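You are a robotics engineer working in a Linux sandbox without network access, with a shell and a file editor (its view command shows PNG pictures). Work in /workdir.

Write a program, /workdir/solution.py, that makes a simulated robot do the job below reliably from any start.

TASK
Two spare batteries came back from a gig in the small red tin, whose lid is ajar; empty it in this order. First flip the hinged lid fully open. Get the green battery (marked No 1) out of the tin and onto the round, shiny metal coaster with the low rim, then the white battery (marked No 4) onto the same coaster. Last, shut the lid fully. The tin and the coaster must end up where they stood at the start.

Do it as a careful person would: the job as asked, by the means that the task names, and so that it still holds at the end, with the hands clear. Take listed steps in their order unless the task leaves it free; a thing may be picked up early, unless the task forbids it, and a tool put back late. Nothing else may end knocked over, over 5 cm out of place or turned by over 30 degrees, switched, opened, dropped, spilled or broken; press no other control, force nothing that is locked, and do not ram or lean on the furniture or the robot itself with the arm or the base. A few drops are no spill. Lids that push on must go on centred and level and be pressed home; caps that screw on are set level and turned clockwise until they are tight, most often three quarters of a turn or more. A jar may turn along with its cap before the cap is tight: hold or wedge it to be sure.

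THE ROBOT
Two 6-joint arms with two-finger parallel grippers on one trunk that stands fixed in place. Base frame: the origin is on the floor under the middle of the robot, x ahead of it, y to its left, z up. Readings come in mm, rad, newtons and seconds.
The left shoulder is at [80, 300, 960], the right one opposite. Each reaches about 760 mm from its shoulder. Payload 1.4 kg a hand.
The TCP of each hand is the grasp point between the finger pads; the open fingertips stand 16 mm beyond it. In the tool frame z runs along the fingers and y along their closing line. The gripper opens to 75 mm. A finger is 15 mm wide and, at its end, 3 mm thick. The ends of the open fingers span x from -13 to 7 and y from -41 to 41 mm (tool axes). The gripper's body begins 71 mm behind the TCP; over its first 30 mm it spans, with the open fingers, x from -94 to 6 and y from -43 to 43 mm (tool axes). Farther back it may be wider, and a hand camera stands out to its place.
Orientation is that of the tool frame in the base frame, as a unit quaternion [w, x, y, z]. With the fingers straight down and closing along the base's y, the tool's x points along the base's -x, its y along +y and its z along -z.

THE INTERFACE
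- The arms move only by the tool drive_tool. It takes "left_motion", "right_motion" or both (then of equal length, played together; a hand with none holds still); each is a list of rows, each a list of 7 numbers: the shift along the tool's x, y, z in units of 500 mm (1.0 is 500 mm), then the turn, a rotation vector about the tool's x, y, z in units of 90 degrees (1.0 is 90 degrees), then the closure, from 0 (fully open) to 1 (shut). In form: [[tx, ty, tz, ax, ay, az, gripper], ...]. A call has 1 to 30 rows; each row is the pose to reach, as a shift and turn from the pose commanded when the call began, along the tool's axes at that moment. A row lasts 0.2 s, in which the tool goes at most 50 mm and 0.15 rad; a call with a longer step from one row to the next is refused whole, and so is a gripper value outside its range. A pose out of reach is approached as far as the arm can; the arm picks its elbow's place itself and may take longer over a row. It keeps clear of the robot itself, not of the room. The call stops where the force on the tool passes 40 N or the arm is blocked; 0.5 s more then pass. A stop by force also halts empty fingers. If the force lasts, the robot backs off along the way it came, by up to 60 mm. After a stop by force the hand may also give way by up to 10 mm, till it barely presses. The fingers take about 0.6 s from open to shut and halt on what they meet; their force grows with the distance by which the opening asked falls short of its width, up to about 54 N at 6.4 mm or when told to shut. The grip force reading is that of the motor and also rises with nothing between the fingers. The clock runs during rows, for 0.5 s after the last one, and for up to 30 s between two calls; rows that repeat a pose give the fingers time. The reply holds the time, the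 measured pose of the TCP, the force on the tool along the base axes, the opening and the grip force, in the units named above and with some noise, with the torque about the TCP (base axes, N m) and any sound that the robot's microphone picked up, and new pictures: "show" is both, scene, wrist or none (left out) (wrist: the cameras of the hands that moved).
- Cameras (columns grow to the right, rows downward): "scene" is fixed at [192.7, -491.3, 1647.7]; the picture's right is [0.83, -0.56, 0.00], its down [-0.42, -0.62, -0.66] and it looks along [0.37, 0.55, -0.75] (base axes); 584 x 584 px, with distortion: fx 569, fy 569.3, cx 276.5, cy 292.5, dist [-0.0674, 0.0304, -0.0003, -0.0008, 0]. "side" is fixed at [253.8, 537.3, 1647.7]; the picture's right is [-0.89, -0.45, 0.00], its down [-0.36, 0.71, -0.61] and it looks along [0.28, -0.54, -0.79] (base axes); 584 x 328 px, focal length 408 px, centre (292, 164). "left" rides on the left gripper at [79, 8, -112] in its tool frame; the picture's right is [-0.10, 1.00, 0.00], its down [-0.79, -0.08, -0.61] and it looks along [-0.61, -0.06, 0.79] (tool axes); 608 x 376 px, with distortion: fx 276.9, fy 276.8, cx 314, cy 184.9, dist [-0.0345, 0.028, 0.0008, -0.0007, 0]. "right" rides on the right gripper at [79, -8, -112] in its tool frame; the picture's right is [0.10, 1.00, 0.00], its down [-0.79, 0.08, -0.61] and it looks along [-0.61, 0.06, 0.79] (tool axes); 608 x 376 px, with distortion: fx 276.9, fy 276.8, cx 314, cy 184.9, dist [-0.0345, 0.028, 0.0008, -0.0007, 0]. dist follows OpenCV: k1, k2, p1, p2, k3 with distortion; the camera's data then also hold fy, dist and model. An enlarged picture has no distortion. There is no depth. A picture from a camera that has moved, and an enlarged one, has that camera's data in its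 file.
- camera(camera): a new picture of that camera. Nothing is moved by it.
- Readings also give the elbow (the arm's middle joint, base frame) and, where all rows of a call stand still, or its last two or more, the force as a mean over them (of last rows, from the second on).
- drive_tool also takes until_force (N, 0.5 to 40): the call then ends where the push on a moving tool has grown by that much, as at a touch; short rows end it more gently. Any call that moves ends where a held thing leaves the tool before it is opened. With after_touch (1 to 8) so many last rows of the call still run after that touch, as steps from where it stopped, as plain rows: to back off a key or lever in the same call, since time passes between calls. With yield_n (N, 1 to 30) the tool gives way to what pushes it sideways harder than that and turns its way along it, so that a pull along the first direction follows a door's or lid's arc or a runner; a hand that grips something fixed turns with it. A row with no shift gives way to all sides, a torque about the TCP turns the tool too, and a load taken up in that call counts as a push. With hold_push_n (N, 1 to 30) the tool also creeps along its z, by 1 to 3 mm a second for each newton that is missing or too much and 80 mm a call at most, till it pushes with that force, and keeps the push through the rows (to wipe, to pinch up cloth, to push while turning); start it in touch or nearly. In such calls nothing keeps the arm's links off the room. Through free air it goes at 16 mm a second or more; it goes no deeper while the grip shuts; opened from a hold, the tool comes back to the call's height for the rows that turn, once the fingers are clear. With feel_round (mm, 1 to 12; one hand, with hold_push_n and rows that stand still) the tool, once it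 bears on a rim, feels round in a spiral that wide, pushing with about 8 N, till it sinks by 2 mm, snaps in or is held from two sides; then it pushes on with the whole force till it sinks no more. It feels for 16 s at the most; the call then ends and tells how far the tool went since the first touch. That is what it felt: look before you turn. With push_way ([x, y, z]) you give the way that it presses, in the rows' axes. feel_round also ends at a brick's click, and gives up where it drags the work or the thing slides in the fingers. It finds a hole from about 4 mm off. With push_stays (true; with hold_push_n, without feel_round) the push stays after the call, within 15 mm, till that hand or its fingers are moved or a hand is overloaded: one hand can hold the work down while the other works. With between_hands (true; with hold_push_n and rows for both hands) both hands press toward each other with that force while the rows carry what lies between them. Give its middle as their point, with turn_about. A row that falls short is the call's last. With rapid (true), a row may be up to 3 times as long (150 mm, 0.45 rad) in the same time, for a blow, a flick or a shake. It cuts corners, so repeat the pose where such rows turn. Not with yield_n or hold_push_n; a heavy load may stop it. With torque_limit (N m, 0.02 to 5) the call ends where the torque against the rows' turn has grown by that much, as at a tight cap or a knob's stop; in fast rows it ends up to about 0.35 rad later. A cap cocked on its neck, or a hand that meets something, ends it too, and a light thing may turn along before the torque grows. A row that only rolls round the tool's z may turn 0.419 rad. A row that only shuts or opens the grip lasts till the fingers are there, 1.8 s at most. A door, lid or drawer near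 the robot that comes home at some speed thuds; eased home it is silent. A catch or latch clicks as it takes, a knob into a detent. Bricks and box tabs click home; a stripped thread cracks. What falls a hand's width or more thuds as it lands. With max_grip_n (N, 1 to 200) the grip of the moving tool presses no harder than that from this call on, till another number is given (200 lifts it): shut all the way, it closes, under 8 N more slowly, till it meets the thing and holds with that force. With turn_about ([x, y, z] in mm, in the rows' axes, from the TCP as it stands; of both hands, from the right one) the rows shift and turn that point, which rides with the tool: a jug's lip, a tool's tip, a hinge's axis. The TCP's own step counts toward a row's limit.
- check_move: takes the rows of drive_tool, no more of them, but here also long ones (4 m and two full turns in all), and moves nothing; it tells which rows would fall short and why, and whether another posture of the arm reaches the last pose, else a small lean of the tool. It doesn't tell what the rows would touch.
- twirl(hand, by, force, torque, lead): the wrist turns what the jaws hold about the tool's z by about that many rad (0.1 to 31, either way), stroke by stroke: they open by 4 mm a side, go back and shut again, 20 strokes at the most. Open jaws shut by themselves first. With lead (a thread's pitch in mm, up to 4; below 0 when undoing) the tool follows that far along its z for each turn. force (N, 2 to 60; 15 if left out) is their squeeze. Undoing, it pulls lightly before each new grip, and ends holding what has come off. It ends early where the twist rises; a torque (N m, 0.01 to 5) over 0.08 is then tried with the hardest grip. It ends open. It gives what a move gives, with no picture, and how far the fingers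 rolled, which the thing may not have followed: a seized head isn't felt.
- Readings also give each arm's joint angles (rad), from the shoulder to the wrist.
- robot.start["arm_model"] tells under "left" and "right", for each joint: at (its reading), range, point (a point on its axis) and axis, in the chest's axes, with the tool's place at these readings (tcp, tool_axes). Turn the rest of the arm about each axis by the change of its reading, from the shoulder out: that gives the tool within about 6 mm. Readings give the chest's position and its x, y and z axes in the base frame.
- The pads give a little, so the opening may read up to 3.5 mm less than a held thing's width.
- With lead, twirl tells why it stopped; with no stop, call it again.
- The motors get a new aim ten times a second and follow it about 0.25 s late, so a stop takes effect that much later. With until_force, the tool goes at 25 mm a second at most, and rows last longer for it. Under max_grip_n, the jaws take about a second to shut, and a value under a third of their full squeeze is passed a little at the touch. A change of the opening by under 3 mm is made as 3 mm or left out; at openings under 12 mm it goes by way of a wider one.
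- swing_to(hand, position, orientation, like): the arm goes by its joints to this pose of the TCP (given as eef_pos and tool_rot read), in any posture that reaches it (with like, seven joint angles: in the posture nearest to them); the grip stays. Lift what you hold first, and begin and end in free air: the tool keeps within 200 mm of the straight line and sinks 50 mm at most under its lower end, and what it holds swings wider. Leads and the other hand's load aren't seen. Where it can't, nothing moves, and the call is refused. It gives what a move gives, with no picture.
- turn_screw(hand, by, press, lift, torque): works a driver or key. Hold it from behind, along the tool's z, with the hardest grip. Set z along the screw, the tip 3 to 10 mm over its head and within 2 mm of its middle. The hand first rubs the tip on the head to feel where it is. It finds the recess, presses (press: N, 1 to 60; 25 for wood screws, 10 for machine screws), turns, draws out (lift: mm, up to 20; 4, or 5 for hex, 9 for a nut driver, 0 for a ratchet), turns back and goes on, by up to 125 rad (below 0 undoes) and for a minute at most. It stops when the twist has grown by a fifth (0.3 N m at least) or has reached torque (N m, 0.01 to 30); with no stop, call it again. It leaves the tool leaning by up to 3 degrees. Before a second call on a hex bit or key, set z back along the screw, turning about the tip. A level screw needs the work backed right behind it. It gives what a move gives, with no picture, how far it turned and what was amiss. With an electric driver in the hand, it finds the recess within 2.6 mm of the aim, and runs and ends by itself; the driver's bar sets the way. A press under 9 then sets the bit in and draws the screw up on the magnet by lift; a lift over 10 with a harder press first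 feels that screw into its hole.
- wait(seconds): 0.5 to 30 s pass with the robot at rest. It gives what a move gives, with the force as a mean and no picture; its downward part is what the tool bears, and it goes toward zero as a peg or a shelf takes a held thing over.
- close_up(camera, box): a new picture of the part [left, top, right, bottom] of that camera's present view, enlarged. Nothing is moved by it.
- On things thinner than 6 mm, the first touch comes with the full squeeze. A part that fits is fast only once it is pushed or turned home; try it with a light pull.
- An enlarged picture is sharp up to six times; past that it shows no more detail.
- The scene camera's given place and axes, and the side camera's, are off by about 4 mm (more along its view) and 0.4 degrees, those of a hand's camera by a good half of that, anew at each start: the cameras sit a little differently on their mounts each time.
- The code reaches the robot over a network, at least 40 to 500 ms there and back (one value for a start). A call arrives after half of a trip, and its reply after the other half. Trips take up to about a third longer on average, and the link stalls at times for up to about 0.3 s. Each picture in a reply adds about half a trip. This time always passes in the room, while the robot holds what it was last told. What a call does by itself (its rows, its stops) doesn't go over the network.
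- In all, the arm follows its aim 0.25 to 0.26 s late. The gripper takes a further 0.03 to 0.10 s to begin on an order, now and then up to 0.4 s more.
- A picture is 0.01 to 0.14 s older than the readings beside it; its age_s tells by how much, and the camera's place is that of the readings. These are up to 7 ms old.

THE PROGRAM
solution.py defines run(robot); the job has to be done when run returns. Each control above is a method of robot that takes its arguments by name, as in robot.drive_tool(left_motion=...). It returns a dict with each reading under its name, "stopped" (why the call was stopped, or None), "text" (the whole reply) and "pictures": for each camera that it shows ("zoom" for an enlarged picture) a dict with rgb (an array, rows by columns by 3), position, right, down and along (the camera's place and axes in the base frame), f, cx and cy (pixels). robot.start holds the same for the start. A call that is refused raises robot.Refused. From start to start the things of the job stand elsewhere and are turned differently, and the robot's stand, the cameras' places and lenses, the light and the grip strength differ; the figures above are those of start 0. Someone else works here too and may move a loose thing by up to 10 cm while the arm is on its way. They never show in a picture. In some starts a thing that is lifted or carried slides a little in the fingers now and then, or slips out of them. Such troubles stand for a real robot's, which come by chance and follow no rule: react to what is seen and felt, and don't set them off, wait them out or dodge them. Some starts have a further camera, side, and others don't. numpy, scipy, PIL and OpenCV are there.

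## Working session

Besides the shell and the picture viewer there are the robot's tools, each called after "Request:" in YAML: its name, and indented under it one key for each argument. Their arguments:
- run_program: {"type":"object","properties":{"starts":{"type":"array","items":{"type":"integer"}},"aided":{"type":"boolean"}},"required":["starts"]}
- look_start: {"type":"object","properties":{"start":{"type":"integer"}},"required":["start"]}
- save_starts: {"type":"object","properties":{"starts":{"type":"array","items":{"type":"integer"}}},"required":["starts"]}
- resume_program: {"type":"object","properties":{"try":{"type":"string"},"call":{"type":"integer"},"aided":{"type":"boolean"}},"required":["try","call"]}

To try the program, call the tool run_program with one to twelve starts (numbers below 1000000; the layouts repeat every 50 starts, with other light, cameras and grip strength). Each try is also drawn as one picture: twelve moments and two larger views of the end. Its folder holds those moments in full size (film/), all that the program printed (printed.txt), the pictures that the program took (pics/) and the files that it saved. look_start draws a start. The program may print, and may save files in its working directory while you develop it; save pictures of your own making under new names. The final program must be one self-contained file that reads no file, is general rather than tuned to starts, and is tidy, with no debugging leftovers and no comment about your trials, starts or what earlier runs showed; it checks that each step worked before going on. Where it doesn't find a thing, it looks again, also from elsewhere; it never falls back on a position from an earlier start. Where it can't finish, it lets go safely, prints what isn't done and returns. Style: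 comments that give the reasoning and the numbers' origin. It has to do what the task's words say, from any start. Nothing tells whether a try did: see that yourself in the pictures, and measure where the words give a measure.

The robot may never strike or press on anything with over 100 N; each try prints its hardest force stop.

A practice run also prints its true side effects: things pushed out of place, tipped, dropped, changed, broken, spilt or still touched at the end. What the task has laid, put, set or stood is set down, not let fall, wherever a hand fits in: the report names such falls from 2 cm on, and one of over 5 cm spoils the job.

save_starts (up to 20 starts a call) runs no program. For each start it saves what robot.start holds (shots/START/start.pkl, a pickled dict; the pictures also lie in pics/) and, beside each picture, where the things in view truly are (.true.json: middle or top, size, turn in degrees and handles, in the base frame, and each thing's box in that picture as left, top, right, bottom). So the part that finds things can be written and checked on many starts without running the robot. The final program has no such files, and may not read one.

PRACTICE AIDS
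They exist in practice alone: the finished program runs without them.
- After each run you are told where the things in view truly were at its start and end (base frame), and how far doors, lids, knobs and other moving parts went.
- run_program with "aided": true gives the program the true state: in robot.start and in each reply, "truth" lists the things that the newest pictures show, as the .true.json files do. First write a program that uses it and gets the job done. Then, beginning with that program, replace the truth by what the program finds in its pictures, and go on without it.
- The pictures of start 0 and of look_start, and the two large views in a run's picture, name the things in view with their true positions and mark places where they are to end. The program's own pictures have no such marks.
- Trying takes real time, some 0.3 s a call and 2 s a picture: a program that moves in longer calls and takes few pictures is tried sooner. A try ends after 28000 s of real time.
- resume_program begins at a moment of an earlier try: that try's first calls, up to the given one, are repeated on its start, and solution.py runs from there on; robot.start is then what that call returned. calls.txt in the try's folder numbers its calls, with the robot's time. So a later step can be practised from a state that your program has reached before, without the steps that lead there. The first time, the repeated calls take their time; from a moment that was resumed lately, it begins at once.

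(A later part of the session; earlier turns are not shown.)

```bash
cd /workdir; ls; ls dev; wc -l dev/*.py; cat dev/p1.py
```

```text
dev
m.png
m1.png
m2.png
mont.py
pics
runs
shots
solution.py
start0
summ.py
base.py
cal1.pkl
cal1.py
cal2.py
cal3.py
e1.py
e2.py
e3.py
e4.py
fing.pkl
fing.py
grid.py
lib1.py
p1.py
p2.py
reach.py
t_find.py
tile.py
trk.py
   58 dev/base.py
   37 dev/cal1.py
    7 dev/cal2.py
   25 dev/cal3.py
   26 dev/e1.py
   31 dev/e2.py
   26 dev/e3.py
   15 dev/e4.py
   59 dev/fing.py
   26 dev/grid.py
   61 dev/lib1.py
  329 dev/p1.py
  275 dev/p2.py
   33 dev/reach.py
   18 dev/t_find.py
   11 dev/tile.py
   67 dev/trk.py
 1104 total
"""Empty the pick tin: open its lid, lay both batteries on the coaster, shut the lid.

The arms' readings are off by up to 2 cm and 6 degrees, far more than the 6 mm between
the two batteries. So the program keeps one Kalman estimate of the things' places and of
the arms' errors, and corrects it with every picture by fitting the outlines of the tin
and the coaster, whose sizes are known. Every pose is picked from a grid of candidates by
reach and by clearance. Lengths are in mm and angles in rad unless stated otherwise.
"""
import itertools

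import cv2
import numpy as np
from scipy.spatial.transform import Rotation

deg = np.radians
inv = np.linalg.inv
UP = np.array([0.0, 0.0, 1.0])


class Failed(Exception):
    """A step of the job could not be done."""


# ------------------------------------------------------------------------------ geometry
# All of these take single values or stacks of them.

def norm(v):
    return np.linalg.norm(v, axis=-1)


def unit(v):
    return np.asarray(v) / (norm(v)[..., None] + 1e-12)


def turn(axis, angle):
    """Rotation about axis 0 (x), 1 (y) or 2 (z)."""
    i, j = (axis + 1) % 3, (axis + 2) % 3
    R = np.zeros(np.shape(angle) + (3, 3))
    R[..., axis, axis] = 1
    R[..., i, i] = R[..., j, j] = np.cos(angle)
    R[..., j, i], R[..., i, j] = np.sin(angle), -np.sin(angle)
    return R


def from_rotvec(v):
    return Rotation.from_rotvec(v).as_matrix()


def to_rotvec(R):
    return Rotation.from_matrix(R).as_rotvec()


def pose(R, p):
    T = np.zeros(np.broadcast_shapes(R.shape[:-2], np.shape(p)[:-1]) + (4, 4))
    T[..., :3, :3], T[..., :3, 3], T[..., 3, 3] = R, p, 1
    return T


def carry(T, points):
    """The points (n x 3) moved by the pose T."""
    return points @ np.swapaxes(T[..., :3, :3], -1, -2) + T[..., None, :3, 3]


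def shifted(T, by):
    return pose(T[..., :3, :3], T[..., :3, 3] + by)


def nudge(six, about):
    """A small shift and turn about a point, as a pose."""
    R = from_rotvec(six[3:])
    return pose(R, six[:3] + about - R @ about)


def grid(*axes):
    """All combinations of the values, one array for each argument."""
    return [a.ravel() for a in np.meshgrid(*axes, indexing="ij")]


def corners(low, high):
    return np.array(list(itertools.product(*zip(low, high))), float)


def line(A, B, step):
    """Poses from A (left out) to B, at most step mm and 0.1 rad apart."""
    w, d = to_rotvec(A[:3, :3].T @ B[:3, :3]), B[:3, 3] - A[:3, 3]
    n = int(max(norm(d) / step, norm(w) / 0.1)) + 1
    t = np.arange(1, n + 1)[:, None] / n
    return pose(A[:3, :3] @ from_rotvec(t * w), A[:3, 3] + t * d)


def attitude(heading, lean, roll=0.0):
    """Fingers down, leaned out toward a heading, then rolled about their own axis."""
    return turn(2, heading) @ turn(1, np.pi - lean) @ turn(2, roll)


# ---------------------------------------------------------------------------- the robot
# Link sizes and joint ranges as robot.start["arm_model"] gives them. The six joints are
# counted as: heading, shoulder, elbow, wrist pitch, wrist sideways, roll.

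SIDE = {"left": 1.0, "right": -1.0}
UPPER_ARM, FOREARM, WRIST_LINK, SHOULDER_OUT = 264.0, 252.2, 74.1, 20.0
ELBOW_STRAIGHT = 0.24
WRIST_TO_TCP = np.array([44.0, 0.0, 166.2])
# 0.05 rad inside the ranges, and the elbow 0.2 rad short of straight, where it would flip.
JOINT_LOW = np.array([-1.5, -1.0, ELBOW_STRAIGHT + 0.2, -1.48, -1.48, -2.0])
JOINT_HIGH = np.array([1.5, 1.6, 3.0, 1.48, 1.48, 2.0])
FULL_WIDTH = 75.0


def arm_base(hand):
    return np.array([60.0, 300.0 * SIDE[hand], 960.0])


def forward(hand, q):
    heading, shoulder, elbow, pitch, sideways, roll = np.moveaxis(q, -1, 0)
    fore, wrist = shoulder + elbow - ELBOW_STRAIGHT, shoulder + elbow + pitch
    links = ((UPPER_ARM, shoulder), (FOREARM, fore), (WRIST_LINK, wrist))
    out = SHOULDER_OUT + sum(length * np.sin(a) for length, a in links)
    up = sum(length * np.cos(a) for length, a in links)
    centre = np.stack([out * np.cos(heading), out * np.sin(heading), up], -1)
    R = turn(2, heading) @ turn(1, wrist) @ turn(0, -sideways) @ turn(2, roll)
    return pose(R, arm_base(hand) + centre + R @ WRIST_TO_TCP)


def joints(hand, T):
    """Joint angles for a tool pose; beyond reach the elbow comes out straight."""
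    R = T[..., :3, :3]
    x, y, z = np.moveaxis(T[..., :3, 3] - R @ WRIST_TO_TCP - arm_base(hand), -1, 0)
    heading = np.arctan2(y, x)
    S = turn(2, -heading) @ R
    wrist = np.arctan2(S[..., 0, 2], S[..., 2, 2]) % (2 * np.pi)
    sideways = np.arcsin(np.clip(S[..., 1, 2], -1, 1))
    roll = np.arctan2(S[..., 1, 0], S[..., 1, 1])
    out = np.hypot(x, y) - SHOULDER_OUT - WRIST_LINK * np.sin(wrist)
    up = z - WRIST_LINK * np.cos(wrist)
    span, slope = np.hypot(out, up), np.arctan2(out, up)

    def angle_at(near, far):
        return np.arccos(np.clip((near**2 + span**2 - far**2) / (2 * near * span), -1, 1))

    shoulder = slope - angle_at(UPPER_ARM, FOREARM)
    elbow = slope + angle_at(FOREARM, UPPER_ARM) - shoulder + ELBOW_STRAIGHT
    return np.stack([heading, shoulder, elbow, wrist - shoulder - elbow, sideways, roll], -1)


def camera_mount(hand):
    """A hand camera's nominal pose in the tool frame (columns: right, down, along)."""
    along = unit([-0.61, -0.0595 * SIDE[hand], 0.79])
    right = unit(np.cross(along, UP))
    return pose(np.stack([right, np.cross(along, right), along], 1), [79.4, 7.8 * SIDE[hand], -112.6])


# A finger's shape in the tool frame, measured in side and front pictures of the gripper:
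# its edge toward the camera is straight, the other edge flares, and it thickens from 3 mm.
FINGER_Z = np.array([-64.0, -58, -50, -37, -27, -12, 3, 16])
FINGER_FLARE = np.array([-94.0, -94, -75, -52, -44, -32, -19, -7])
FINGER_THICK = np.array([21.0, 21, 21, 17, 13, 7.5, 5, 3])
FINGER_EDGE = 6.5
FINGERTIP = np.array([0.0, 0.0, 16.0])
BODY = np.array([[-94.0, -43, -92], [8, 43, -62]])
# The wrist motors and the camera's cube as (centre, radius) balls.
BALLS = [(np.array([-44.0, 0, z]), 32.0) for z in (-115, -155, -195, -235)]
CAMERA_BALL = 17.0
# The body and camera sit 60 to 150 mm behind the tips, where a degree or two of error
# shows, so they count as this much bigger than they are.
BULK_MARGIN = 6.0


def finger_slices(width):
    """Corners of the fingers' cross-sections: finger x slice x 4 x 3."""
    return np.array([[[(x, side * (width / 2 + y), z) for x in (flare, FINGER_EDGE) for y in (0, thick)]
                      for z, flare, thick in zip(FINGER_Z, FINGER_FLARE, FINGER_THICK)]
                     for side in (-1, 1)])


def hand_balls(hand):
    mount = camera_mount(hand)
    cube = mount[:3, 3] - 11 * mount[:3, 2]
    stalk = [(np.array([x, 0, -125.0]), 8.0) for x in (0, 20, 40, 60)]
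    return BALLS + stalk + [(cube, CAMERA_BALL)]


def hand_outline(hand, width):
    """Balls (x, y, z, radius) that bound the hand, to test it against planes."""
    fingers = [(*p, 0) for p in finger_slices(width).reshape(-1, 3)]
    body = [(*p, BULK_MARGIN) for p in corners(*BODY)]
    return np.array(fingers + body + [(*c, r + BULK_MARGIN) for c, r in hand_balls(hand)])


def hand_distance(hand, width, points):
    """Distance of points (tool frame) from the hand; below zero inside it."""
    def solid(*faces):
        outside = np.sqrt(sum(np.maximum(f, 0)**2 for f in faces))
        return outside + np.minimum(np.maximum.reduce(faces), 0)

    x, y, z = np.moveaxis(points, -1, 0)
    gap = np.abs(y) - width / 2
    # 0.76 and 0.95 are the cosines of the flare's and the back's slopes.
    finger = solid(np.maximum(x - FINGER_EDGE, 0.76 * (np.interp(z, FINGER_Z, FINGER_FLARE) - x)),
                   np.maximum(-gap, 0.95 * (gap - np.interp(z, FINGER_Z, FINGER_THICK))),
                   np.maximum(z - FINGER_Z[-1], FINGER_Z[0] - z))
    bulk = solid(*(np.maximum(low - v, v - high) for v, low, high in zip((x, y, z), *BODY)))
    for (cx, cy, cz), radius in hand_balls(hand):
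        bulk = np.minimum(bulk, np.sqrt((x - cx)**2 + (y - cy)**2 + (z - cz)**2) - radius)
    return np.minimum(finger, bulk - BULK_MARGIN)


# --------------------------------------------------------------------------- the things
# Sizes as fitted to close-ups from many sides. The tin's frame: origin under its middle,
# x along the hinge, y toward the hinge. The lid's frame: the same when shut, but with its
# origin on the hinge.

TIN_BOX = np.array([[-45.0, -30, 0], [45, 30, 19.4]])
TIN_FLOOR = 2.0
HINGE = np.array([0.0, 32, 21])
LID_BOXES = np.array([[[-47.4, -64.3, -0.6], [47.4, 0.5, 0.7]],      # plate
                      [[-47.4, -64.3, -7.1], [47.4, -63.3, 0.7]],    # front skirt
                      [[-11.6, -68.8, -1.0], [11.6, -63.3, 0.5]]])   # thumb tab
LID_STOP = deg(115)
COASTER_RADIUS, COASTER_INNER, COASTER_RIM, COASTER_FLOOR = 43.0, 39.0, 8.0, 4.0
CELL_RADIUS, CELL_HALF = 7.0, 25.0        # an AA battery
DESK_HEIGHT = 933.0                       # only the first guess: the estimate refines it


def lid_frame(angle):
    return pose(turn(0, -np.asarray(angle)), HINGE)


def circle(radius, z, count):
    a = np.arange(count) * 2 * np.pi / count
    return np.stack([radius * np.cos(a), radius * np.sin(a), np.full(count, z)], 1)


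def box_edges(box, step):
    """Points along a box's twelve edges, and each one's edge direction."""
    points, directions = [], []
    for axis, size in enumerate(box[1] - box[0]):
        count = int(size / step)
        for others, k in itertools.product(itertools.product((0, 1), repeat=2), range(count)):
            points.append(box[0] + np.insert(np.array(others, float), axis, (k + 0.5) / count) * (box[1] - box[0]))
            directions.append(np.eye(3)[axis])
    return np.array(points), np.array(directions)


def with_radius(points, radius):
    return np.column_stack([points, np.full(len(points), radius)])


class Battery:
    """A battery's middle and axis, in the base frame or (when held) in the tool frame."""

    def __init__(self, centre, axis):
        self.centre, self.axis = centre, axis

    def moved(self, T):
        return Battery(T[:3, :3] @ self.centre + T[:3, 3], T[:3, :3] @ self.axis)

    def balls(self):
        # Balls out to 4 mm from the ends cover the square shoulders well enough.
        along = np.linspace(4 - CELL_HALF, CELL_HALF - 4, 11)[:, None]
        return with_radius(self.centre + along * self.axis, CELL_RADIUS)


# ------------------------------------------------------------------------- the estimate
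# One state vector: for each arm six joint offsets and a shift and turn of its base; for
# each fixed camera a shift and turn; the tin's x, y, yaw and lid angle; the coaster's x, y;
# the desk's height.

ERRORS = {"left": np.arange(0, 12), "right": np.arange(12, 24),
          "scene": np.arange(24, 30), "side": np.arange(30, 36)}
TIN, YAW, LID, COASTER, DESK = np.arange(36, 38), 38, 39, np.arange(40, 42), 42
# Spreads as found by comparing readings with pictures; the wrist joints err most.
ARM_SPREAD = np.r_[deg([0.5, 0.5, 0.7, 2.5, 1.5, 2.0]), [4.0] * 3, deg([0.4] * 3)]
CAMERA_SPREAD = np.r_[[4.0] * 3, deg([0.4] * 3)]
# Backlash and flexing, which change from one posture to the next.
ARM_DRIFT = np.r_[deg([0.15, 0.1, 0.1, 0.2, 0.2, 0.2]), [0.5] * 3, [0.0] * 3]


def tin_frame(x):
    return pose(turn(2, x[YAW]), np.r_[x[TIN], x[DESK]])


def coaster_centre(x):
    return np.r_[x[COASTER], x[DESK]]


def true_pose(x, hand, q):
    """Where the tool really is when the joints read q."""
    error = x[ERRORS[hand]]
    return nudge(error[6:], arm_base(hand)) @ forward(hand, q + error[:6])


class Estimate:
    """The state x with its covariance P. Methods return a new estimate."""

    def __init__(self, x, P):
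        self.x, self.P = x, P

    @staticmethod
    def initial():
        spread = np.r_[ARM_SPREAD, ARM_SPREAD, CAMERA_SPREAD, CAMERA_SPREAD, 100, 100, 1, 1, 100, 100, 8]
        return Estimate(np.r_[np.zeros(DESK), DESK_HEIGHT], np.diag(spread**2))

    def loosened(self, index, spread):
        P = self.P.copy()
        P[index, index] += np.square(spread)
        return Estimate(self.x, P)

    def with_values(self, index, values):
        x = self.x.copy()
        x[index] = values
        return Estimate(x, self.P)

    def updated(self, misfit, around, active, noise, weight=1.0, cutoff=np.inf):
        """Kalman update that drives misfit(x) to zero, linearised at the state `around`.

        Misfits beyond the cutoff lose weight (Cauchy), so stray edges do little harm.
        """
        r = misfit(around)
        J = np.zeros((len(r), len(around)))
        for i in active:
            J[:, i] = (misfit(around + 1e-5 * (np.arange(len(around)) == i)) - r) / 1e-5
        x, prior = around, inv(self.P)
        for k in range(6):
            w = weight / noise**2 / (1 + ((r + J @ (x - around)) * (2 + k) / cutoff)**2)
            P = inv(prior + J.T @ (J * w[:, None]))
            x = self.x - P @ J.T @ (w * (r + J @ (self.x - around)))
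        return Estimate(x, (P + P.T) / 2)
```

```bash
cd /workdir; cat dev/p2.py
```

```text
# ------------------------------------------------------------------------------- vision

class View:
    """A picture without distortion, and its camera's pose as a function of the state."""

    def __init__(self, camera, picture, place):
        self.camera, self.place = camera, place
        self.f, self.centre = picture["f"], np.array([picture["cx"], picture["cy"]])
        rgb = np.ascontiguousarray(picture["rgb"])
        if "dist" in picture:
            ideal = np.array([[self.f, 0, self.centre[0]], [0, self.f, self.centre[1]], [0, 0, 1]])
            real = ideal.copy()
            real[1, 1] = picture["fy"]
            rgb = cv2.undistort(rgb, real, np.array(picture["dist"], float), None, ideal)
        self.rgb = cv2.GaussianBlur(rgb.astype(np.float32), (0, 0), 0.8)
        self.free = np.zeros(rgb.shape[:2], np.uint8)      # 1 where the picture can be used
        self.free[3:-3, 3:-3] = 1

    def pixels(self, local):
        return self.centre + self.f * local[..., :2] / np.maximum(local[..., 2:], 1.0)

    def project(self, x, points):
        return self.pixels(carry(inv(self.place(x)), points))

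    def rays(self, x, uv):
        """The camera's place and the directions through the pixels, in the base frame."""
        C = self.place(x)
        return C[:3, 3], np.concatenate([(uv - self.centre) / self.f, np.ones_like(uv[..., :1])], -1) @ C[:3, :3].T

    def scale(self, x, point):
        """Pixels to the mm at a point."""
        return self.f / max(carry(inv(self.place(x)), point[None])[0, 2], 50.0)

    def usable(self, uv):
        return sample(self.free, uv) > 0

    def hide(self, local, margin):
        """Leave out what a convex body (camera frame) covers, and margin mm around it."""
        outline = cv2.convexHull(np.clip(self.pixels(local), -1e4, 1e4).astype(np.int32))
        cv2.fillConvexPoly(self.free, outline, 0)
        cv2.polylines(self.free, [outline], True, 0, max(1, int(2 * margin * self.f / 140)))


def sample(image, uv):
    """The image at any array of pixel places; zero outside it."""
    flat = uv.reshape(-1, 2).astype(np.float32)
    rows = np.pad(flat, ((0, -len(flat) % 256 + 256), (0, 0))).reshape(-1, 256, 2)
    values = cv2.remap(image, rows, None, cv2.INTER_LINEAR).reshape(-1, *image.shape[2:])
    return values[:len(flat)].reshape(uv.shape[:-1] + image.shape[2:])


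def redness(rgb):
    """0 to 1 whatever the brightness. R - 2G + B is near zero for grey and for orange wood."""
    return np.tanh(np.maximum(rgb @ np.float32([1, -2, 1]), 0) / (rgb.sum(-1) + 15) / 0.2)


def gradients(rgb):
    """Relative change of each colour along the columns and the rows."""
    log = np.log(rgb + 20)
    return cv2.Sobel(log, -1, 1, 0) / 8, cv2.Sobel(log, -1, 0, 1) / 8


def calibrate_mount(hand, views):
    """The camera's true place on the hand, from where the open fingers show in its pictures.

    The mount is off by some 2 mm, which is most of the play in the grasp. The fingers stay
    put while the background changes, so their edges add up over the pictures.
    """
    # The straight parts of a finger's outline (ends in the tool frame, number of points).
    edges = [((6.5, 40.4, 14), (6.5, 44.7, -10), 14), ((6.5, 46.7, -16), (6.5, 59.6, -46), 14),
             ((-8.5, 37.8, 14), (-50, 39.8, -35), 16), ((5.8, 38.3, 16), (5.8, 40.7, 16), 3)]
    mount = camera_mount(hand)
    lines = [carry(inv(mount), np.linspace(a, b, n) * [1, side, 1]) for a, b, n in edges for side in (-1, 1)]
    slopes = [gradients(view.rgb) for view in views]
    best = np.zeros(3)
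    for step in (0.6, 0.15):
        across = np.arange(-10, 11) * step
        shifts = best + np.stack(grid(across, across, np.arange(-4, 5) * 3 * step), 1)
        score = 0
        for (view, (du, dv)), points in itertools.product(zip(views, slopes), lines):
            tu, tv = unit(view.pixels(points[-1]) - view.pixels(points[0])).astype(np.float32)
            score += sample(np.sqrt(norm(du * tv - dv * tu)), view.pixels(points - shifts[:, None])).sum(1)
        best = shifts[score.argmax()]
    return mount @ pose(np.eye(3), best)


def top_view(view, x, height, step=2.0):
    """The picture laid flat on a level plane over the part of the desk that is in reach."""
    xs, ys = np.arange(300, 960, step), np.arange(-450, 450, step)
    places = np.stack(grid(xs, ys, [x[DESK] + height]), 1).reshape(len(xs), len(ys), 3)
    uv = view.project(x, places)
    return sample(view.rgb, uv), view.usable(uv), places


def peaks(score, places, count, apart):
    """The best places of a score map as (score, x and y), at least `apart` mm from each other."""
    score, found = score.copy(), []
    for _ in range(count):
        best = np.unravel_index(score.argmax(), score.shape)
        found.append((float(score[best]), places[best][:2]))
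        score[norm(places - places[best]) < apart] = -np.inf
    return found


def tin_candidates(view, x):
    """Red patches of the tin's size with a surround that is not red (unlike the floor)."""
    rgb, seen, places = top_view(view, x, 20.0)
    red = redness(rgb) * seen
    score = cv2.blur(red, (25, 25)) - 1.5 * cv2.blur(red, (85, 85))
    return [peak for peak in peaks(score, places, 3, 80) if peak[0] > 0.12]


def coaster_candidates(view, x):
    """Places with an edge all around them at the coaster's radius."""
    rgb, seen, places = top_view(view, x, COASTER_RIM)
    du, dv = gradients(rgb)
    seen = cv2.erode(seen.astype(np.uint8), np.ones((3, 3)))
    score = np.zeros(seen.shape, np.float32)
    for out_x, out_y, _ in circle(1.0, 0, 32).astype(np.float32):
        across, along = norm(dv * out_x + du * out_y), norm(du * out_x - dv * out_y)
        edge = cv2.dilate(np.tanh(np.maximum(across - 2 * along, 0) / 0.1) * seen, np.ones((2, 2)))
        reach = (COASTER_RADIUS - 1) / 2.0
        score += cv2.warpAffine(edge, np.float32([[1, 0, -reach * out_y], [0, 1, -reach * out_x]]), edge.shape[::-1])
    return [peak for peak in peaks(score / 32, places, 3, 40) if peak[0] > 0.3]


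def hits_box(frame, box, origin, directions):
    """Whether each ray passes through a box that stands in the given frame."""
    back = inv(frame)
    start, ways = back[:3, :3] @ origin + back[:3, 3], directions @ back[:3, :3].T + 1e-12
    near, far = (box[0] - start) / ways, (box[1] - start) / ways
    return np.minimum(near, far).max(-1) < np.maximum(near, far).min(-1)


def tin_parts(x):
    tin = tin_frame(x)
    return [(tin, TIN_BOX)] + [(tin @ lid_frame(x[LID]), box) for box in LID_BOXES]


def shows_tin(view, x, uv):
    return np.any([hits_box(*part, *view.rays(x, uv)) for part in tin_parts(x)], axis=0)


def find_edges(view, uv, normals, reach, strength):
    """For each point the strongest edge within reach px along its normal, and how strong."""
    steps = np.arange(-reach - 1, reach + 1.1, 0.5)
    across = uv[:, None] + steps[:, None] * normals[:, None]
    tangents = normals[:, None, ::-1] * [1, -1]
    score = strength(sum(sample(view.rgb, across + k * tangents) for k in (-2, 0, 2)) / 3)
    steps, rows = steps[1:-1], np.arange(len(uv))
    best = np.clip((score * np.exp(-0.5 * (steps / (0.8 * reach))**2)).argmax(1), 1, len(steps) - 2)
    before, peak, after = (score[rows, best + k] for k in (-1, 0, 1))
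    between = np.clip(0.5 * (before - after) / np.minimum(before - 2 * peak + after, -1e-6), -1, 1)
    return uv + (steps[best] + 0.5 * between)[:, None] * normals, peak


def fit_outline(view, prior, x, active, outline, stages):
    """Pull a model's outline onto the picture's edges, searching less widely at each stage.

    outline(x) gives a function for the visible points' pixels and their outward normals.
    Returns the new estimate and the share of the points that lie on a clear edge.
    """
    for reach, strength in stages:
        pixels, normals = outline(x)
        if len(normals) < 25:
            return prior, 0.0
        found, peak = find_edges(view, pixels(x), normals, reach, strength)

        def misfit(state):
            return ((pixels(state) - found) * normals).sum(1)

        # Points of one edge share their error, so each counts as 2 px though it is sharper.
        fitted = prior.updated(misfit, x, active, 2.0, np.minimum(peak, 1), reach)
        x = fitted.x
    return fitted, float(np.mean((np.abs(misfit(x)) < 1.3) & (peak > 0.3)))


def colour_step(profile):
    return norm(profile[:, :-2] - profile[:, 2:]) / 8


def end_of_red(profile):
    """For a wide search: the tin's light and dark faces are equally red, so only its outline counts."""
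    red = redness(profile)
    return 7.5 * np.maximum(red[:, :-2] - red[:, 2:], 0) + 0.05 * colour_step(profile)


def drop_in_red(profile):
    """For the last pixels: linear in the colours, so blur doesn't shift it. Glare has its colour step."""
    return np.maximum((profile[:, :-2] - profile[:, 2:]) @ [1, -2, 1], 0) / 8 + 0.15 * colour_step(profile)


TIN_EDGES = [box_edges(box, 3.0) for box in (TIN_BOX, *LID_BOXES)]
TIN_MIDDLE = np.array([[0.0, 0, 25]])


def tin_outline(view, x):
    """The points on the tin's edges that have tin on one side and background on the other."""
    def pixels(state, slide=0.0):
        return view.project(state, np.vstack([carry(frame, points + slide * ways) for (frame, _), (points, ways)
                                              in zip(tin_parts(state), TIN_EDGES)]))

    uv = pixels(x)
    normals = unit(pixels(x, 0.5) - uv)[:, ::-1] * [1, -1]
    mm = view.scale(x, tin_frame(x)[:3, 3])
    ahead, behind = (shows_tin(view, x, uv + k * mm * normals) for k in (0.05, -0.05))
    normals[ahead] *= -1
    keep = (ahead != behind) & ~shows_tin(view, x, uv + 1.3 * mm * normals) & view.usable(uv)
    return (lambda state: pixels(state)[keep]), normals[keep]


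def fit_tin(view, prior, yaws, lids):
    """Fit the tin, trying these yaws and lid angles first. Returns the estimate and its quality."""
    mm = view.scale(prior.x, tin_frame(prior.x)[:3, 3])
    shrink = max(1, round(1.2 * mm))
    red = ((redness(view.rgb) - 0.4) * view.free)[::shrink, ::shrink]
    slack = round(45 * mm / shrink)          # 45 mm covers the arm's worst error at this range
    starts = []
    for yaw, lid in zip(*grid(yaws, lids)):
        guess = prior.with_values([YAW, LID], [yaw, lid])
        shape = np.zeros(red.shape, np.float32)
        for frame, box in tin_parts(guess.x):
            uv = np.clip(view.project(guess.x, carry(frame, corners(*box))) / shrink, -1e4, 1e4)
            cv2.fillConvexPoly(shape, cv2.convexHull(np.round(uv).astype(np.int32)), 1.0)
        _, score, _, at = cv2.minMaxLoc(cv2.matchTemplate(np.pad(red, slack), shape, cv2.TM_CCORR))
        starts.append((score, guess, (np.array(at) - slack) * shrink))

    def middle(state):
        return view.project(state, carry(tin_frame(state), TIN_MIDDLE))[0]

    active = [*ERRORS[view.camera], *TIN, YAW, LID, DESK]
    stages = [(max(3.0, k * mm), end_of_red) for k in (6, 6, 4, 3, 2)] + [(3.0, drop_in_red)] * 2
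    best = prior, 0.0
    for _, guess, shift in sorted(starts, key=lambda s: -s[0])[:5]:
        goal = middle(guess.x) + shift
        start = guess.updated(lambda state: middle(state) - goal, guess.x, active, mm)
        fit = fit_outline(view, guess, start.x, active, lambda x: tin_outline(view, x), stages)
        best = max(best, fit, key=lambda f: f[1])
        if best[1] > 0.93:
            break
    return best


def coaster_outline(view, x):
    """The visible points of the rim's upper outer edge."""
    def pixels(state, radius=COASTER_RADIUS):
        return view.project(state, coaster_centre(state) + circle(radius, COASTER_RIM, 90))

    uv = pixels(x)
    normals = unit(np.roll(uv, -1, 0) - np.roll(uv, 1, 0))[:, ::-1] * [1, -1]
    normals *= np.sign((normals * (uv - uv.mean(0))).sum(1))[:, None]
    keep = view.usable(uv) & ~shows_tin(view, x, uv)
    return (lambda state: pixels(state)[keep]), normals[keep]


def fit_coaster(view, prior):
    """Fit the coaster's rim near where it is expected. Returns the estimate and its quality."""
    x = prior.x
    mm = view.scale(x, coaster_centre(x))
    rim = circle(COASTER_RADIUS, COASTER_RIM, 60)
    # Slide the rim over the desk, up to 24 mm each way and 6 mm in height.
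    shifts = np.stack(grid(np.arange(-24, 24.1, 1.5), np.arange(-24, 24.1, 1.5), np.arange(-6, 6.1, 2)), 1)
    uv = view.project(x, coaster_centre(x) + shifts[:, None] + rim)
    normals = unit(np.roll(uv, -1, 1) - np.roll(uv, 1, 1))[..., ::-1] * [1, -1]
    du, dv = (sample(g, uv) for g in gradients(cv2.GaussianBlur(view.rgb, (0, 0), 0.3 * mm)))
    across = norm(du * normals[..., :1] + dv * normals[..., 1:]) * mm
    shift = shifts[(np.tanh(across / 0.3) * view.usable(uv)).sum(1).argmax()]
    goal = view.project(x, coaster_centre(x) + shift + rim[::10])
    active = [*ERRORS[view.camera], *COASTER, DESK]
    start = prior.updated(lambda state: (view.project(state, coaster_centre(state) + rim[::10]) - goal).ravel(),
                          x, active, mm)
    stages = [(max(3.0, k * mm), colour_step) for k in (2.5, 1.5, 1, 1)]
    return fit_outline(view, prior, start.x, active, lambda state: coaster_outline(view, state), stages)
```

```bash
cd /workdir; cat dev/base.py; cat dev/t_find.py; nproc; free -g
```

```text
import numpy as np, cv2, pickle, time
from scipy.spatial.transform import Rotation as Rot
def unit(v):
    v=np.asarray(v,float); return v/np.linalg.norm(v,axis=-1,keepdims=True)
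def rotm(v): return Rot.from_rotvec(v).as_matrix()
def rotv(R): return Rot.from_matrix(R).as_rotvec()
def pose(R,p):
    T=np.eye(4);T[:3,:3]=R;T[:3,3]=p;return T
inv=np.linalg.inv
def readpose(r,h):
    q=r[h+'_tool_rot']; return pose(Rot.from_quat([q[1],q[2],q[3],q[0]]).as_matrix(),r[h+'_eef_pos'])
DOWN=np.diag([-1.,1,-1])
def orient(az,tilt,roll=0):
    az,tilt,roll=np.radians([az,tilt,roll])
    return rotm([0,0,az])@rotm([0,-tilt,0])@DOWN@rotm([0,0,roll])
def fk(model,q,chest):
    T=pose(np.array(model['tool_axes']).T,model['tcp'])
    for i in reversed(range(7)):
        if i==2: continue
        R=rotm(unit(model['axis'][i])*(q[i]-model['at'][i])); p=np.array(model['point'][i])
        T=pose(R,p-R@p)@T
    T[:3,3]+=chest
    return T
class Arm:
    def __init__(s,robot,h):
        s.r=robot;s.h=h;s.last=robot.start;s.cmd=readpose(robot.start,h);s.g=0.;s.log=[]
    def meas(s): return readpose(s.last,s.h)
    def go(s,T,g=None,step=30,hold=0,**kw):
        if g is None: g=s.g
        D=inv(s.cmd)@T; w=rotv(D[:3,:3]); d=D[:3,3]
        n=int(max(1,np.ceil(np.linalg.norm(d)/step),np.ceil(np.linalg.norm(w)/0.14)))
        assert n+hold<=30,n
        rows=[list(d*k/n/500)+list(w*k/n/(np.pi/2))+[g] for k in range(1,n+1)]
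        rows+=[rows[-1]]*hold
        assert all(ok(s.h,s.cmd@pose(rotm(w*k/n),d*k/n)) for k in range(1,n+1)),('reach',T[:3,3],ik(s.h,T))
        r=s.r.drive_tool(**{s.h+'_motion':[[float(x) for x in row] for row in rows]},**kw)
        s.last=r;s.cmd=T.copy();s.g=g
        E=inv(T)@s.meas()
        print(s.h,'go',np.round(T[:3,3],1),'err',np.round(s.meas()[:3,3]-T[:3,3],1),'rot',np.round(np.degrees(T[:3,:3]@rotv(E[:3,:3])),1),'F',r[s.h+'_force'],'w',r[s.h+'_width'],'stop',r['stopped'],'t',r['t'])
        return r
def ik(h,T):
    T=np.asarray(T);R=T[...,:3,:3];p=T[...,:3,3]
    W=p+R@np.array([-44.,0,-166.2])-np.array([60,300 if h=='left' else -300,960.])
    az=np.arctan2(W[...,1],W[...,0]);c,s=np.cos(az),np.sin(az);o=np.zeros_like(c)
    rad=np.stack([c,s,o],-1);lat=np.stack([-s,c,o],-1);up=np.array([0,0,1.])
    z=R[...,2];x=R[...,0]
    side=np.arcsin(np.clip((z*lat).sum(-1),-1,1));ph=np.arctan2((z*rad).sum(-1),z[...,2])%(2*np.pi)
    r=np.hypot(W[...,0],W[...,1])-20-74.1*np.sin(ph);hh=W[...,2]-74.1*np.cos(ph)
    d=np.hypot(r,hh);line=np.arctan2(r,hh);a,b=264.,252.2
    q2=line-np.arccos(np.clip((a*a+d*d-b*b)/(2*a*d),-1,1))
    q3=line+np.arccos(np.clip((b*b+d*d-a*a)/(2*b*d),-1,1))-q2+0.24
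    q4=ph-q2-q3
    x0=np.cos(ph)[...,None]*rad-np.sin(ph)[...,None]*up
    q6=np.arctan2((x*np.cross(z,x0)).sum(-1),(x*x0).sum(-1))
    return np.stack([az,q2,q3,q4,side,q6],-1),a+b-d
def ok(h,T):
    q,sl=ik(h,T)
    return (sl>1)&(np.abs(q[...,3])<1.5)&(np.abs(q[...,4])<1.5)&(np.abs(q[...,5])<2.02)&(q[...,2]<3)
import pickle,json,glob,time,sys
exec(open('p1.py').read());exec(open('p2.py').read())
np.set_printoptions(suppress=True,linewidth=200,precision=1)
def truth(s):
    th=[t for f in glob.glob(f'../shots/{s}/pics/*.true.json') for t in json.load(open(f))['things']]
    return np.array([t for t in th if 'tin lid' in t['name']][0]['pivot'][:2])-[20.6,24.5],np.array([t for t in th if 'coaster' in t['name']][0]['centre'][:2])
for s in range(50):
    st=pickle.load(open(f'../shots/{s}/start.pkl','rb'));tin,co=truth(s);o=f'{s:2d}'
    for cam in('scene','side'):
        p=st['pictures'][cam];C=pose(np.stack([p['right'],p['down'],p['along']],1),p['position'])
        v=View(cam,p,lambda x:nudge(x[ERRORS[cam]],C[:3,3])@C);e=Estimate.initial()
        tc=tin_candidates(v,e.x);cc=coaster_candidates(v,e.x)
        o+=' | tin '+' '.join('%.2f/%.0f'%(a,norm(b-tin)) for a,b in tc[:2])
        if tc:
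            f,q=fit_tin(v,e.with_values(TIN,tc[0][1]),deg(np.arange(0,360,15)),[deg(30)])
            o+=' fit %.2f d%.0f y%.0f l%.0f'%(q,norm(f.x[TIN]-tin),np.degrees(f.x[YAW])-320,np.degrees(f.x[LID]))
        o+=' co '+' '.join('%.2f/%.0f'%(a,norm(b-co)) for a,b in cc[:2])
    print(o)
2
               total        used        free      shared  buff/cache   available
Mem:               3           0           3           0           0           3
Swap:              0           0           0
```

View /workdir/start0/pics/000_scene.png

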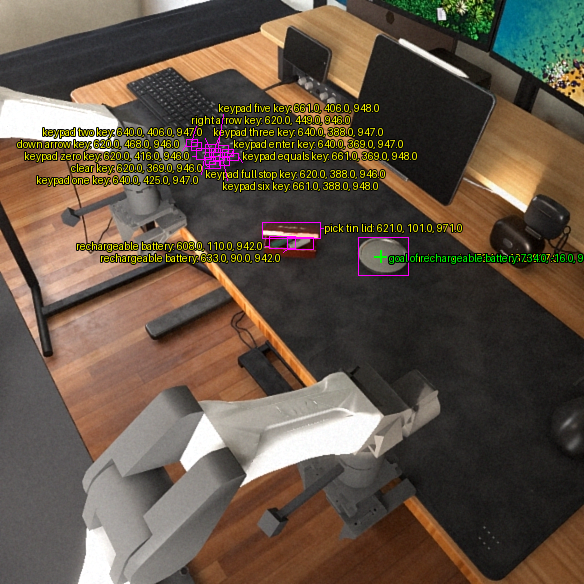

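```bash
cd /workdir; cat shots/0/pics/*scene*.true.json | python3 -c "
import json,sys
d=json.load(sys.stdin)
for k,v in d.items():
    if k!='things': print(k,v)
for t in d['things']: print(t)
"; ls runs; ls runs/006_start21; ls runs/006_start21/pics | head -50; cat dev/e3.py; cat dev/reach.py
```

```text
time_s 0.0
{'name': 'pick tin lid', 'centre': [621.0, 101.0, 971.0], 'handles': [[603.0, 80.0, 987.0]], 'moves': 'turns', 'axis': [-0.77, 0.64, 0.0], 'pivot': [641.0, 125.0, 954.0], 'now': 29.6, 'shut_open': [0.0, 115.0], 'box': [262, 222, 320, 238]}
{'name': 'rechargeable battery', 'centre': [608.0, 110.0, 942.0], 'size': [14.0, 50.0, 14.0], 'yaw': -90.0, 'tilt': 0, 'foot_top_z': [935.0, 949.0], 'box': [269, 236, 295, 248]}
{'name': 'metal coaster', 'centre': [734.0, -16.0, 937.0], 'size': [86.0, 86.0, 8.0], 'yaw': 169.0, 'tilt': 0, 'foot_top_z': [933.0, 941.0], 'box': [358, 237, 408, 275]}
{'name': 'rechargeable battery', 'centre': [633.0, 90.0, 942.0], 'size': [14.0, 50.0, 14.0], 'yaw': -90.0, 'tilt': 0, 'foot_top_z': [935.0, 949.0], 'box': [287, 237, 313, 249]}
{'name': 'clear key', 'centre': [620.0, 369.0, 946.0], 'handles': [[620.0, 369.0, 948.0]], 'moves': 'slides', 'axis': [0.06, 0.0, -1.0], 'now': -0.0, 'shut_open': [0.0, 2.0], 'box': [209, 161, 220, 168]}
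{'name': 'keypad full stop key', 'centre': [620.0, 388.0, 946.0], 'handles': [[620.0, 388.0, 948.0]], 'moves': 'slides', 'axis': [0.06, 0.0, -1.0], 'now': -0.0, 'shut_open': [0.0, 2.0], 'box': [205, 157, 215, 164]}
{'name': 'keypad zero key', 'centre': [620.0, 416.0, 946.0], 'handles': [[620.0, 416.0, 948.0]], 'moves': 'slides', 'axis': [0.06, 0.0, -1.0], 'now': -0.0, 'shut_open': [0.0, 2.0], 'box': [196, 148, 211, 159]}
{'name': 'keypad enter key', 'centre': [640.0, 369.0, 947.0], 'handles': [[640.0, 369.0, 949.0]], 'moves': 'slides', 'axis': [0.06, 0.0, -1.0], 'now': -0.0, 'shut_open': [0.0, 2.0], 'box': [219, 157, 229, 165]}
{'name': 'keypad three key', 'centre': [640.0, 388.0, 947.0], 'handles': [[640.0, 388.0, 949.0]], 'moves': 'slides', 'axis': [0.06, 0.0, -1.0], 'now': -0.0, 'shut_open': [0.0, 2.0], 'box': [213, 152, 224, 160]}
{'name': 'keypad two key', 'centre': [640.0, 406.0, 947.0], 'handles': [[640.0, 406.0, 949.0]], 'moves': 'slides', 'axis': [0.06, 0.0, -1.0], 'now': -0.0, 'shut_open': [0.0, 2.0], 'box': [209, 148, 220, 156]}
{'name': 'right arrow key', 'centre': [620.0, 449.0, 946.0], 'handles': [[620.0, 449.0, 948.0]], 'moves': 'slides', 'axis': [0.06, 0.0, -1.0], 'now': -0.0, 'shut_open': [0.0, 2.0], 'box': [191, 142, 201, 150]}
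{'name': 'keypad one key', 'centre': [640.0, 425.0, 947.0], 'handles': [[640.0, 425.0, 949.0]], 'moves': 'slides', 'axis': [0.06, 0.0, -1.0], 'now': -0.0, 'shut_open': [0.0, 2.0], 'box': [205, 144, 215, 152]}
{'name': 'keypad equals key', 'centre': [661.0, 369.0, 948.0], 'handles': [[661.0, 369.0, 950.0]], 'moves': 'slides', 'axis': [0.06, 0.0, -1.0], 'now': -0.0, 'shut_open': [0.0, 2.0], 'box': [227, 153, 238, 160]}
{'name': 'down arrow key', 'centre': [620.0, 468.0, 946.0], 'handles': [[620.0, 468.0, 948.0]], 'moves': 'slides', 'axis': [0.06, 0.0, -1.0], 'now': -0.0, 'shut_open': [0.0, 2.0], 'box': [186, 139, 197, 146]}
{'name': 'keypad six key', 'centre': [661.0, 388.0, 948.0], 'handles': [[661.0, 388.0, 950.0]], 'moves': 'slides', 'axis': [0.06, 0.0, -1.0], 'now': -0.0, 'shut_open': [0.0, 2.0], 'box': [222, 149, 233, 156]}
{'name': 'keypad five key', 'centre': [661.0, 406.0, 948.0], 'handles': [[661.0, 406.0, 950.0]], 'moves': 'slides', 'axis': [0.06, 0.0, -1.0], 'now': -0.0, 'shut_open': [0.0, 2.0], 'box': [218, 145, 228, 152]}
004_start0
005_start21
006_start17
006_start21
007_start17
calls.txt
e.pkl
film
film.png
pics
printed.txt
solution.py
000_left.json
000_left.png
000_right.json
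000_right.png
000_scene.json
000_scene.png
000_side.json
000_side.png
007_zoom.json
007_zoom.png
011_zoom.json
011_zoom.png
015_zoom.json
015_zoom.png
017_zoom.json
017_zoom.png
020_zoom.json
020_zoom.png
022_zoom.json
022_zoom.png
024_zoom.json
024_zoom.png
027_zoom.json
027_zoom.png
029_zoom.json
029_zoom.png
032_zoom.json
032_zoom.png
035_zoom.json
035_zoom.png
038_zoom.json
038_zoom.png
040_zoom.json
040_zoom.png
043_zoom.json
043_zoom.png
048_zoom.json
048_zoom.png
051_zoom.json
051_zoom.png
053_zoom.json
053_zoom.png
055_zoom.json
055_zoom.png
058_zoom.json
058_zoom.png
060_zoom.json
060_zoom.png
062_zoom.json
062_zoom.png
def run(robot):
    L=Arm(robot,'left');R=Arm(robot,'right')
    out=[];rng=np.random.default_rng(0)
    lid=[t for t in robot.start['truth'] if 'tin lid' in t['name']][0];tin=np.array(lid['pivot'])-[21,25,0]
    for a in (L,R):
        T=a.cmd.copy();T[2,3]=max(1000,T[2,3]);a.go(T)
        a.go(pose(orient(0,25),[T[0,3]+30,T[1,3],1060]))
    for a in (L,R):
        home=a.cmd.copy()
        HE=inv(readpose(robot.start,a.h))@campose(robot.start['pictures'][a.h])
        Ts=lookposes(a.h,tin,HE,0,rng);print(len(Ts));k=0
        for T in Ts:
            path=jpath(a.h,a.cmd,T)
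            if clear(a.h,path,tin).min()<15:continue
            for d in ([0,0,0],)+(([0,0,15],[-15,0,15],[-15,15,15],[0,0,0]) if k==2 else ()):
                U=T.copy();U[:3,3]+=d
                if not ok(a.h,U):continue
                follow(a,jpath(a.h,a.cmd,U),hold=1)
                p=dict(robot.start['pictures'][a.h]);C=a.meas()@HE
                p.update(position=C[:3,3],right=C[:3,0],down=C[:3,1],along=C[:3,2])
                out.append((a.h,a.last,zoom(robot,a.h,tin,65,p),a.cmd))
            k+=1
            if k==10:break
        U=a.cmd.copy();q=ik(a.h,U)[0];q[1]-=0.3
        follow(a,jpath(a.h,a.cmd,fkq(a.h,q)[0]));follow(a,jpath(a.h,a.cmd,home))
    pickle.dump(out,open('e.pkl','wb'))
exec(open('base.py').read())
import itertools
FZ=np.array([-64,-58,-50,-37,-27,-12,3,16.]);FX=np.array([-94,-94,-75,-52,-44,-32,-19,-7.]);FT=np.array([21,21,21,16.5,13,7.5,5,3.])
def hull(w,h):
    P=[]
    for z,x,t in zip(FZ,FX,FT):
        for s in(-1,1):
            P+=[[x,s*(w/2+t),z],[7,s*(w/2+t),z]]
    for z in(-64,-92):
        for x in(-94,8):
            for y in(-43,43):P.append([x,y,z])
    c=np.array([86,8 if h=='left' else -8,-121.])
    for a in itertools.product((-12,12),repeat=3):
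        P.append(c+rotm([0,-np.radians(37.5),0])@np.array(a))
    return np.array(P)
P=hull(20,'right')
az,ti,ro=np.meshgrid(np.arange(-40,41,5),np.arange(20,86,1.5),np.arange(-115,116,5),indexing='ij')
az,ti,ro=[np.radians(a.ravel()) for a in(az,ti,ro)]
R=(Rot.from_rotvec(az[:,None]*[0,0,1])*Rot.from_rotvec(-ti[:,None]*[0,1,0])).as_matrix()@DOWN@Rot.from_rotvec(ro[:,None]*[0,0,1]).as_matrix()
g=np.array([0,0,9.])
Z=(R[:,2,:]@(P-g).T)
far=P[:,2]<-30
for margin in (4,10):
 for hgt in (11,16,21,28):
  good=(Z[:,far].min(1)+hgt>margin)&(Z[:,~far].min(1)+hgt>3)
  idx=np.where(good)[0]
  for lim in (45,70,120):
    ii=idx[np.abs(ro[idx])<np.radians(lim)]
    for r in range(780,600,-2):
        T=np.zeros((len(ii),4,4));T[:,:3,:3]=R[ii];T[:,:3,3]=np.array([60+r,-300,933+hgt])-R[ii]@g
        q,sl=ik('right',T);k=ok('right',T)
        if k.any():
            j=ii[np.argmax(np.where(k,sl,-9))];print('margin',margin,'h',hgt,'rolllim',lim,'reach of pad point',r,np.round(np.degrees([az[j],ti[j],ro[j]])));break
```

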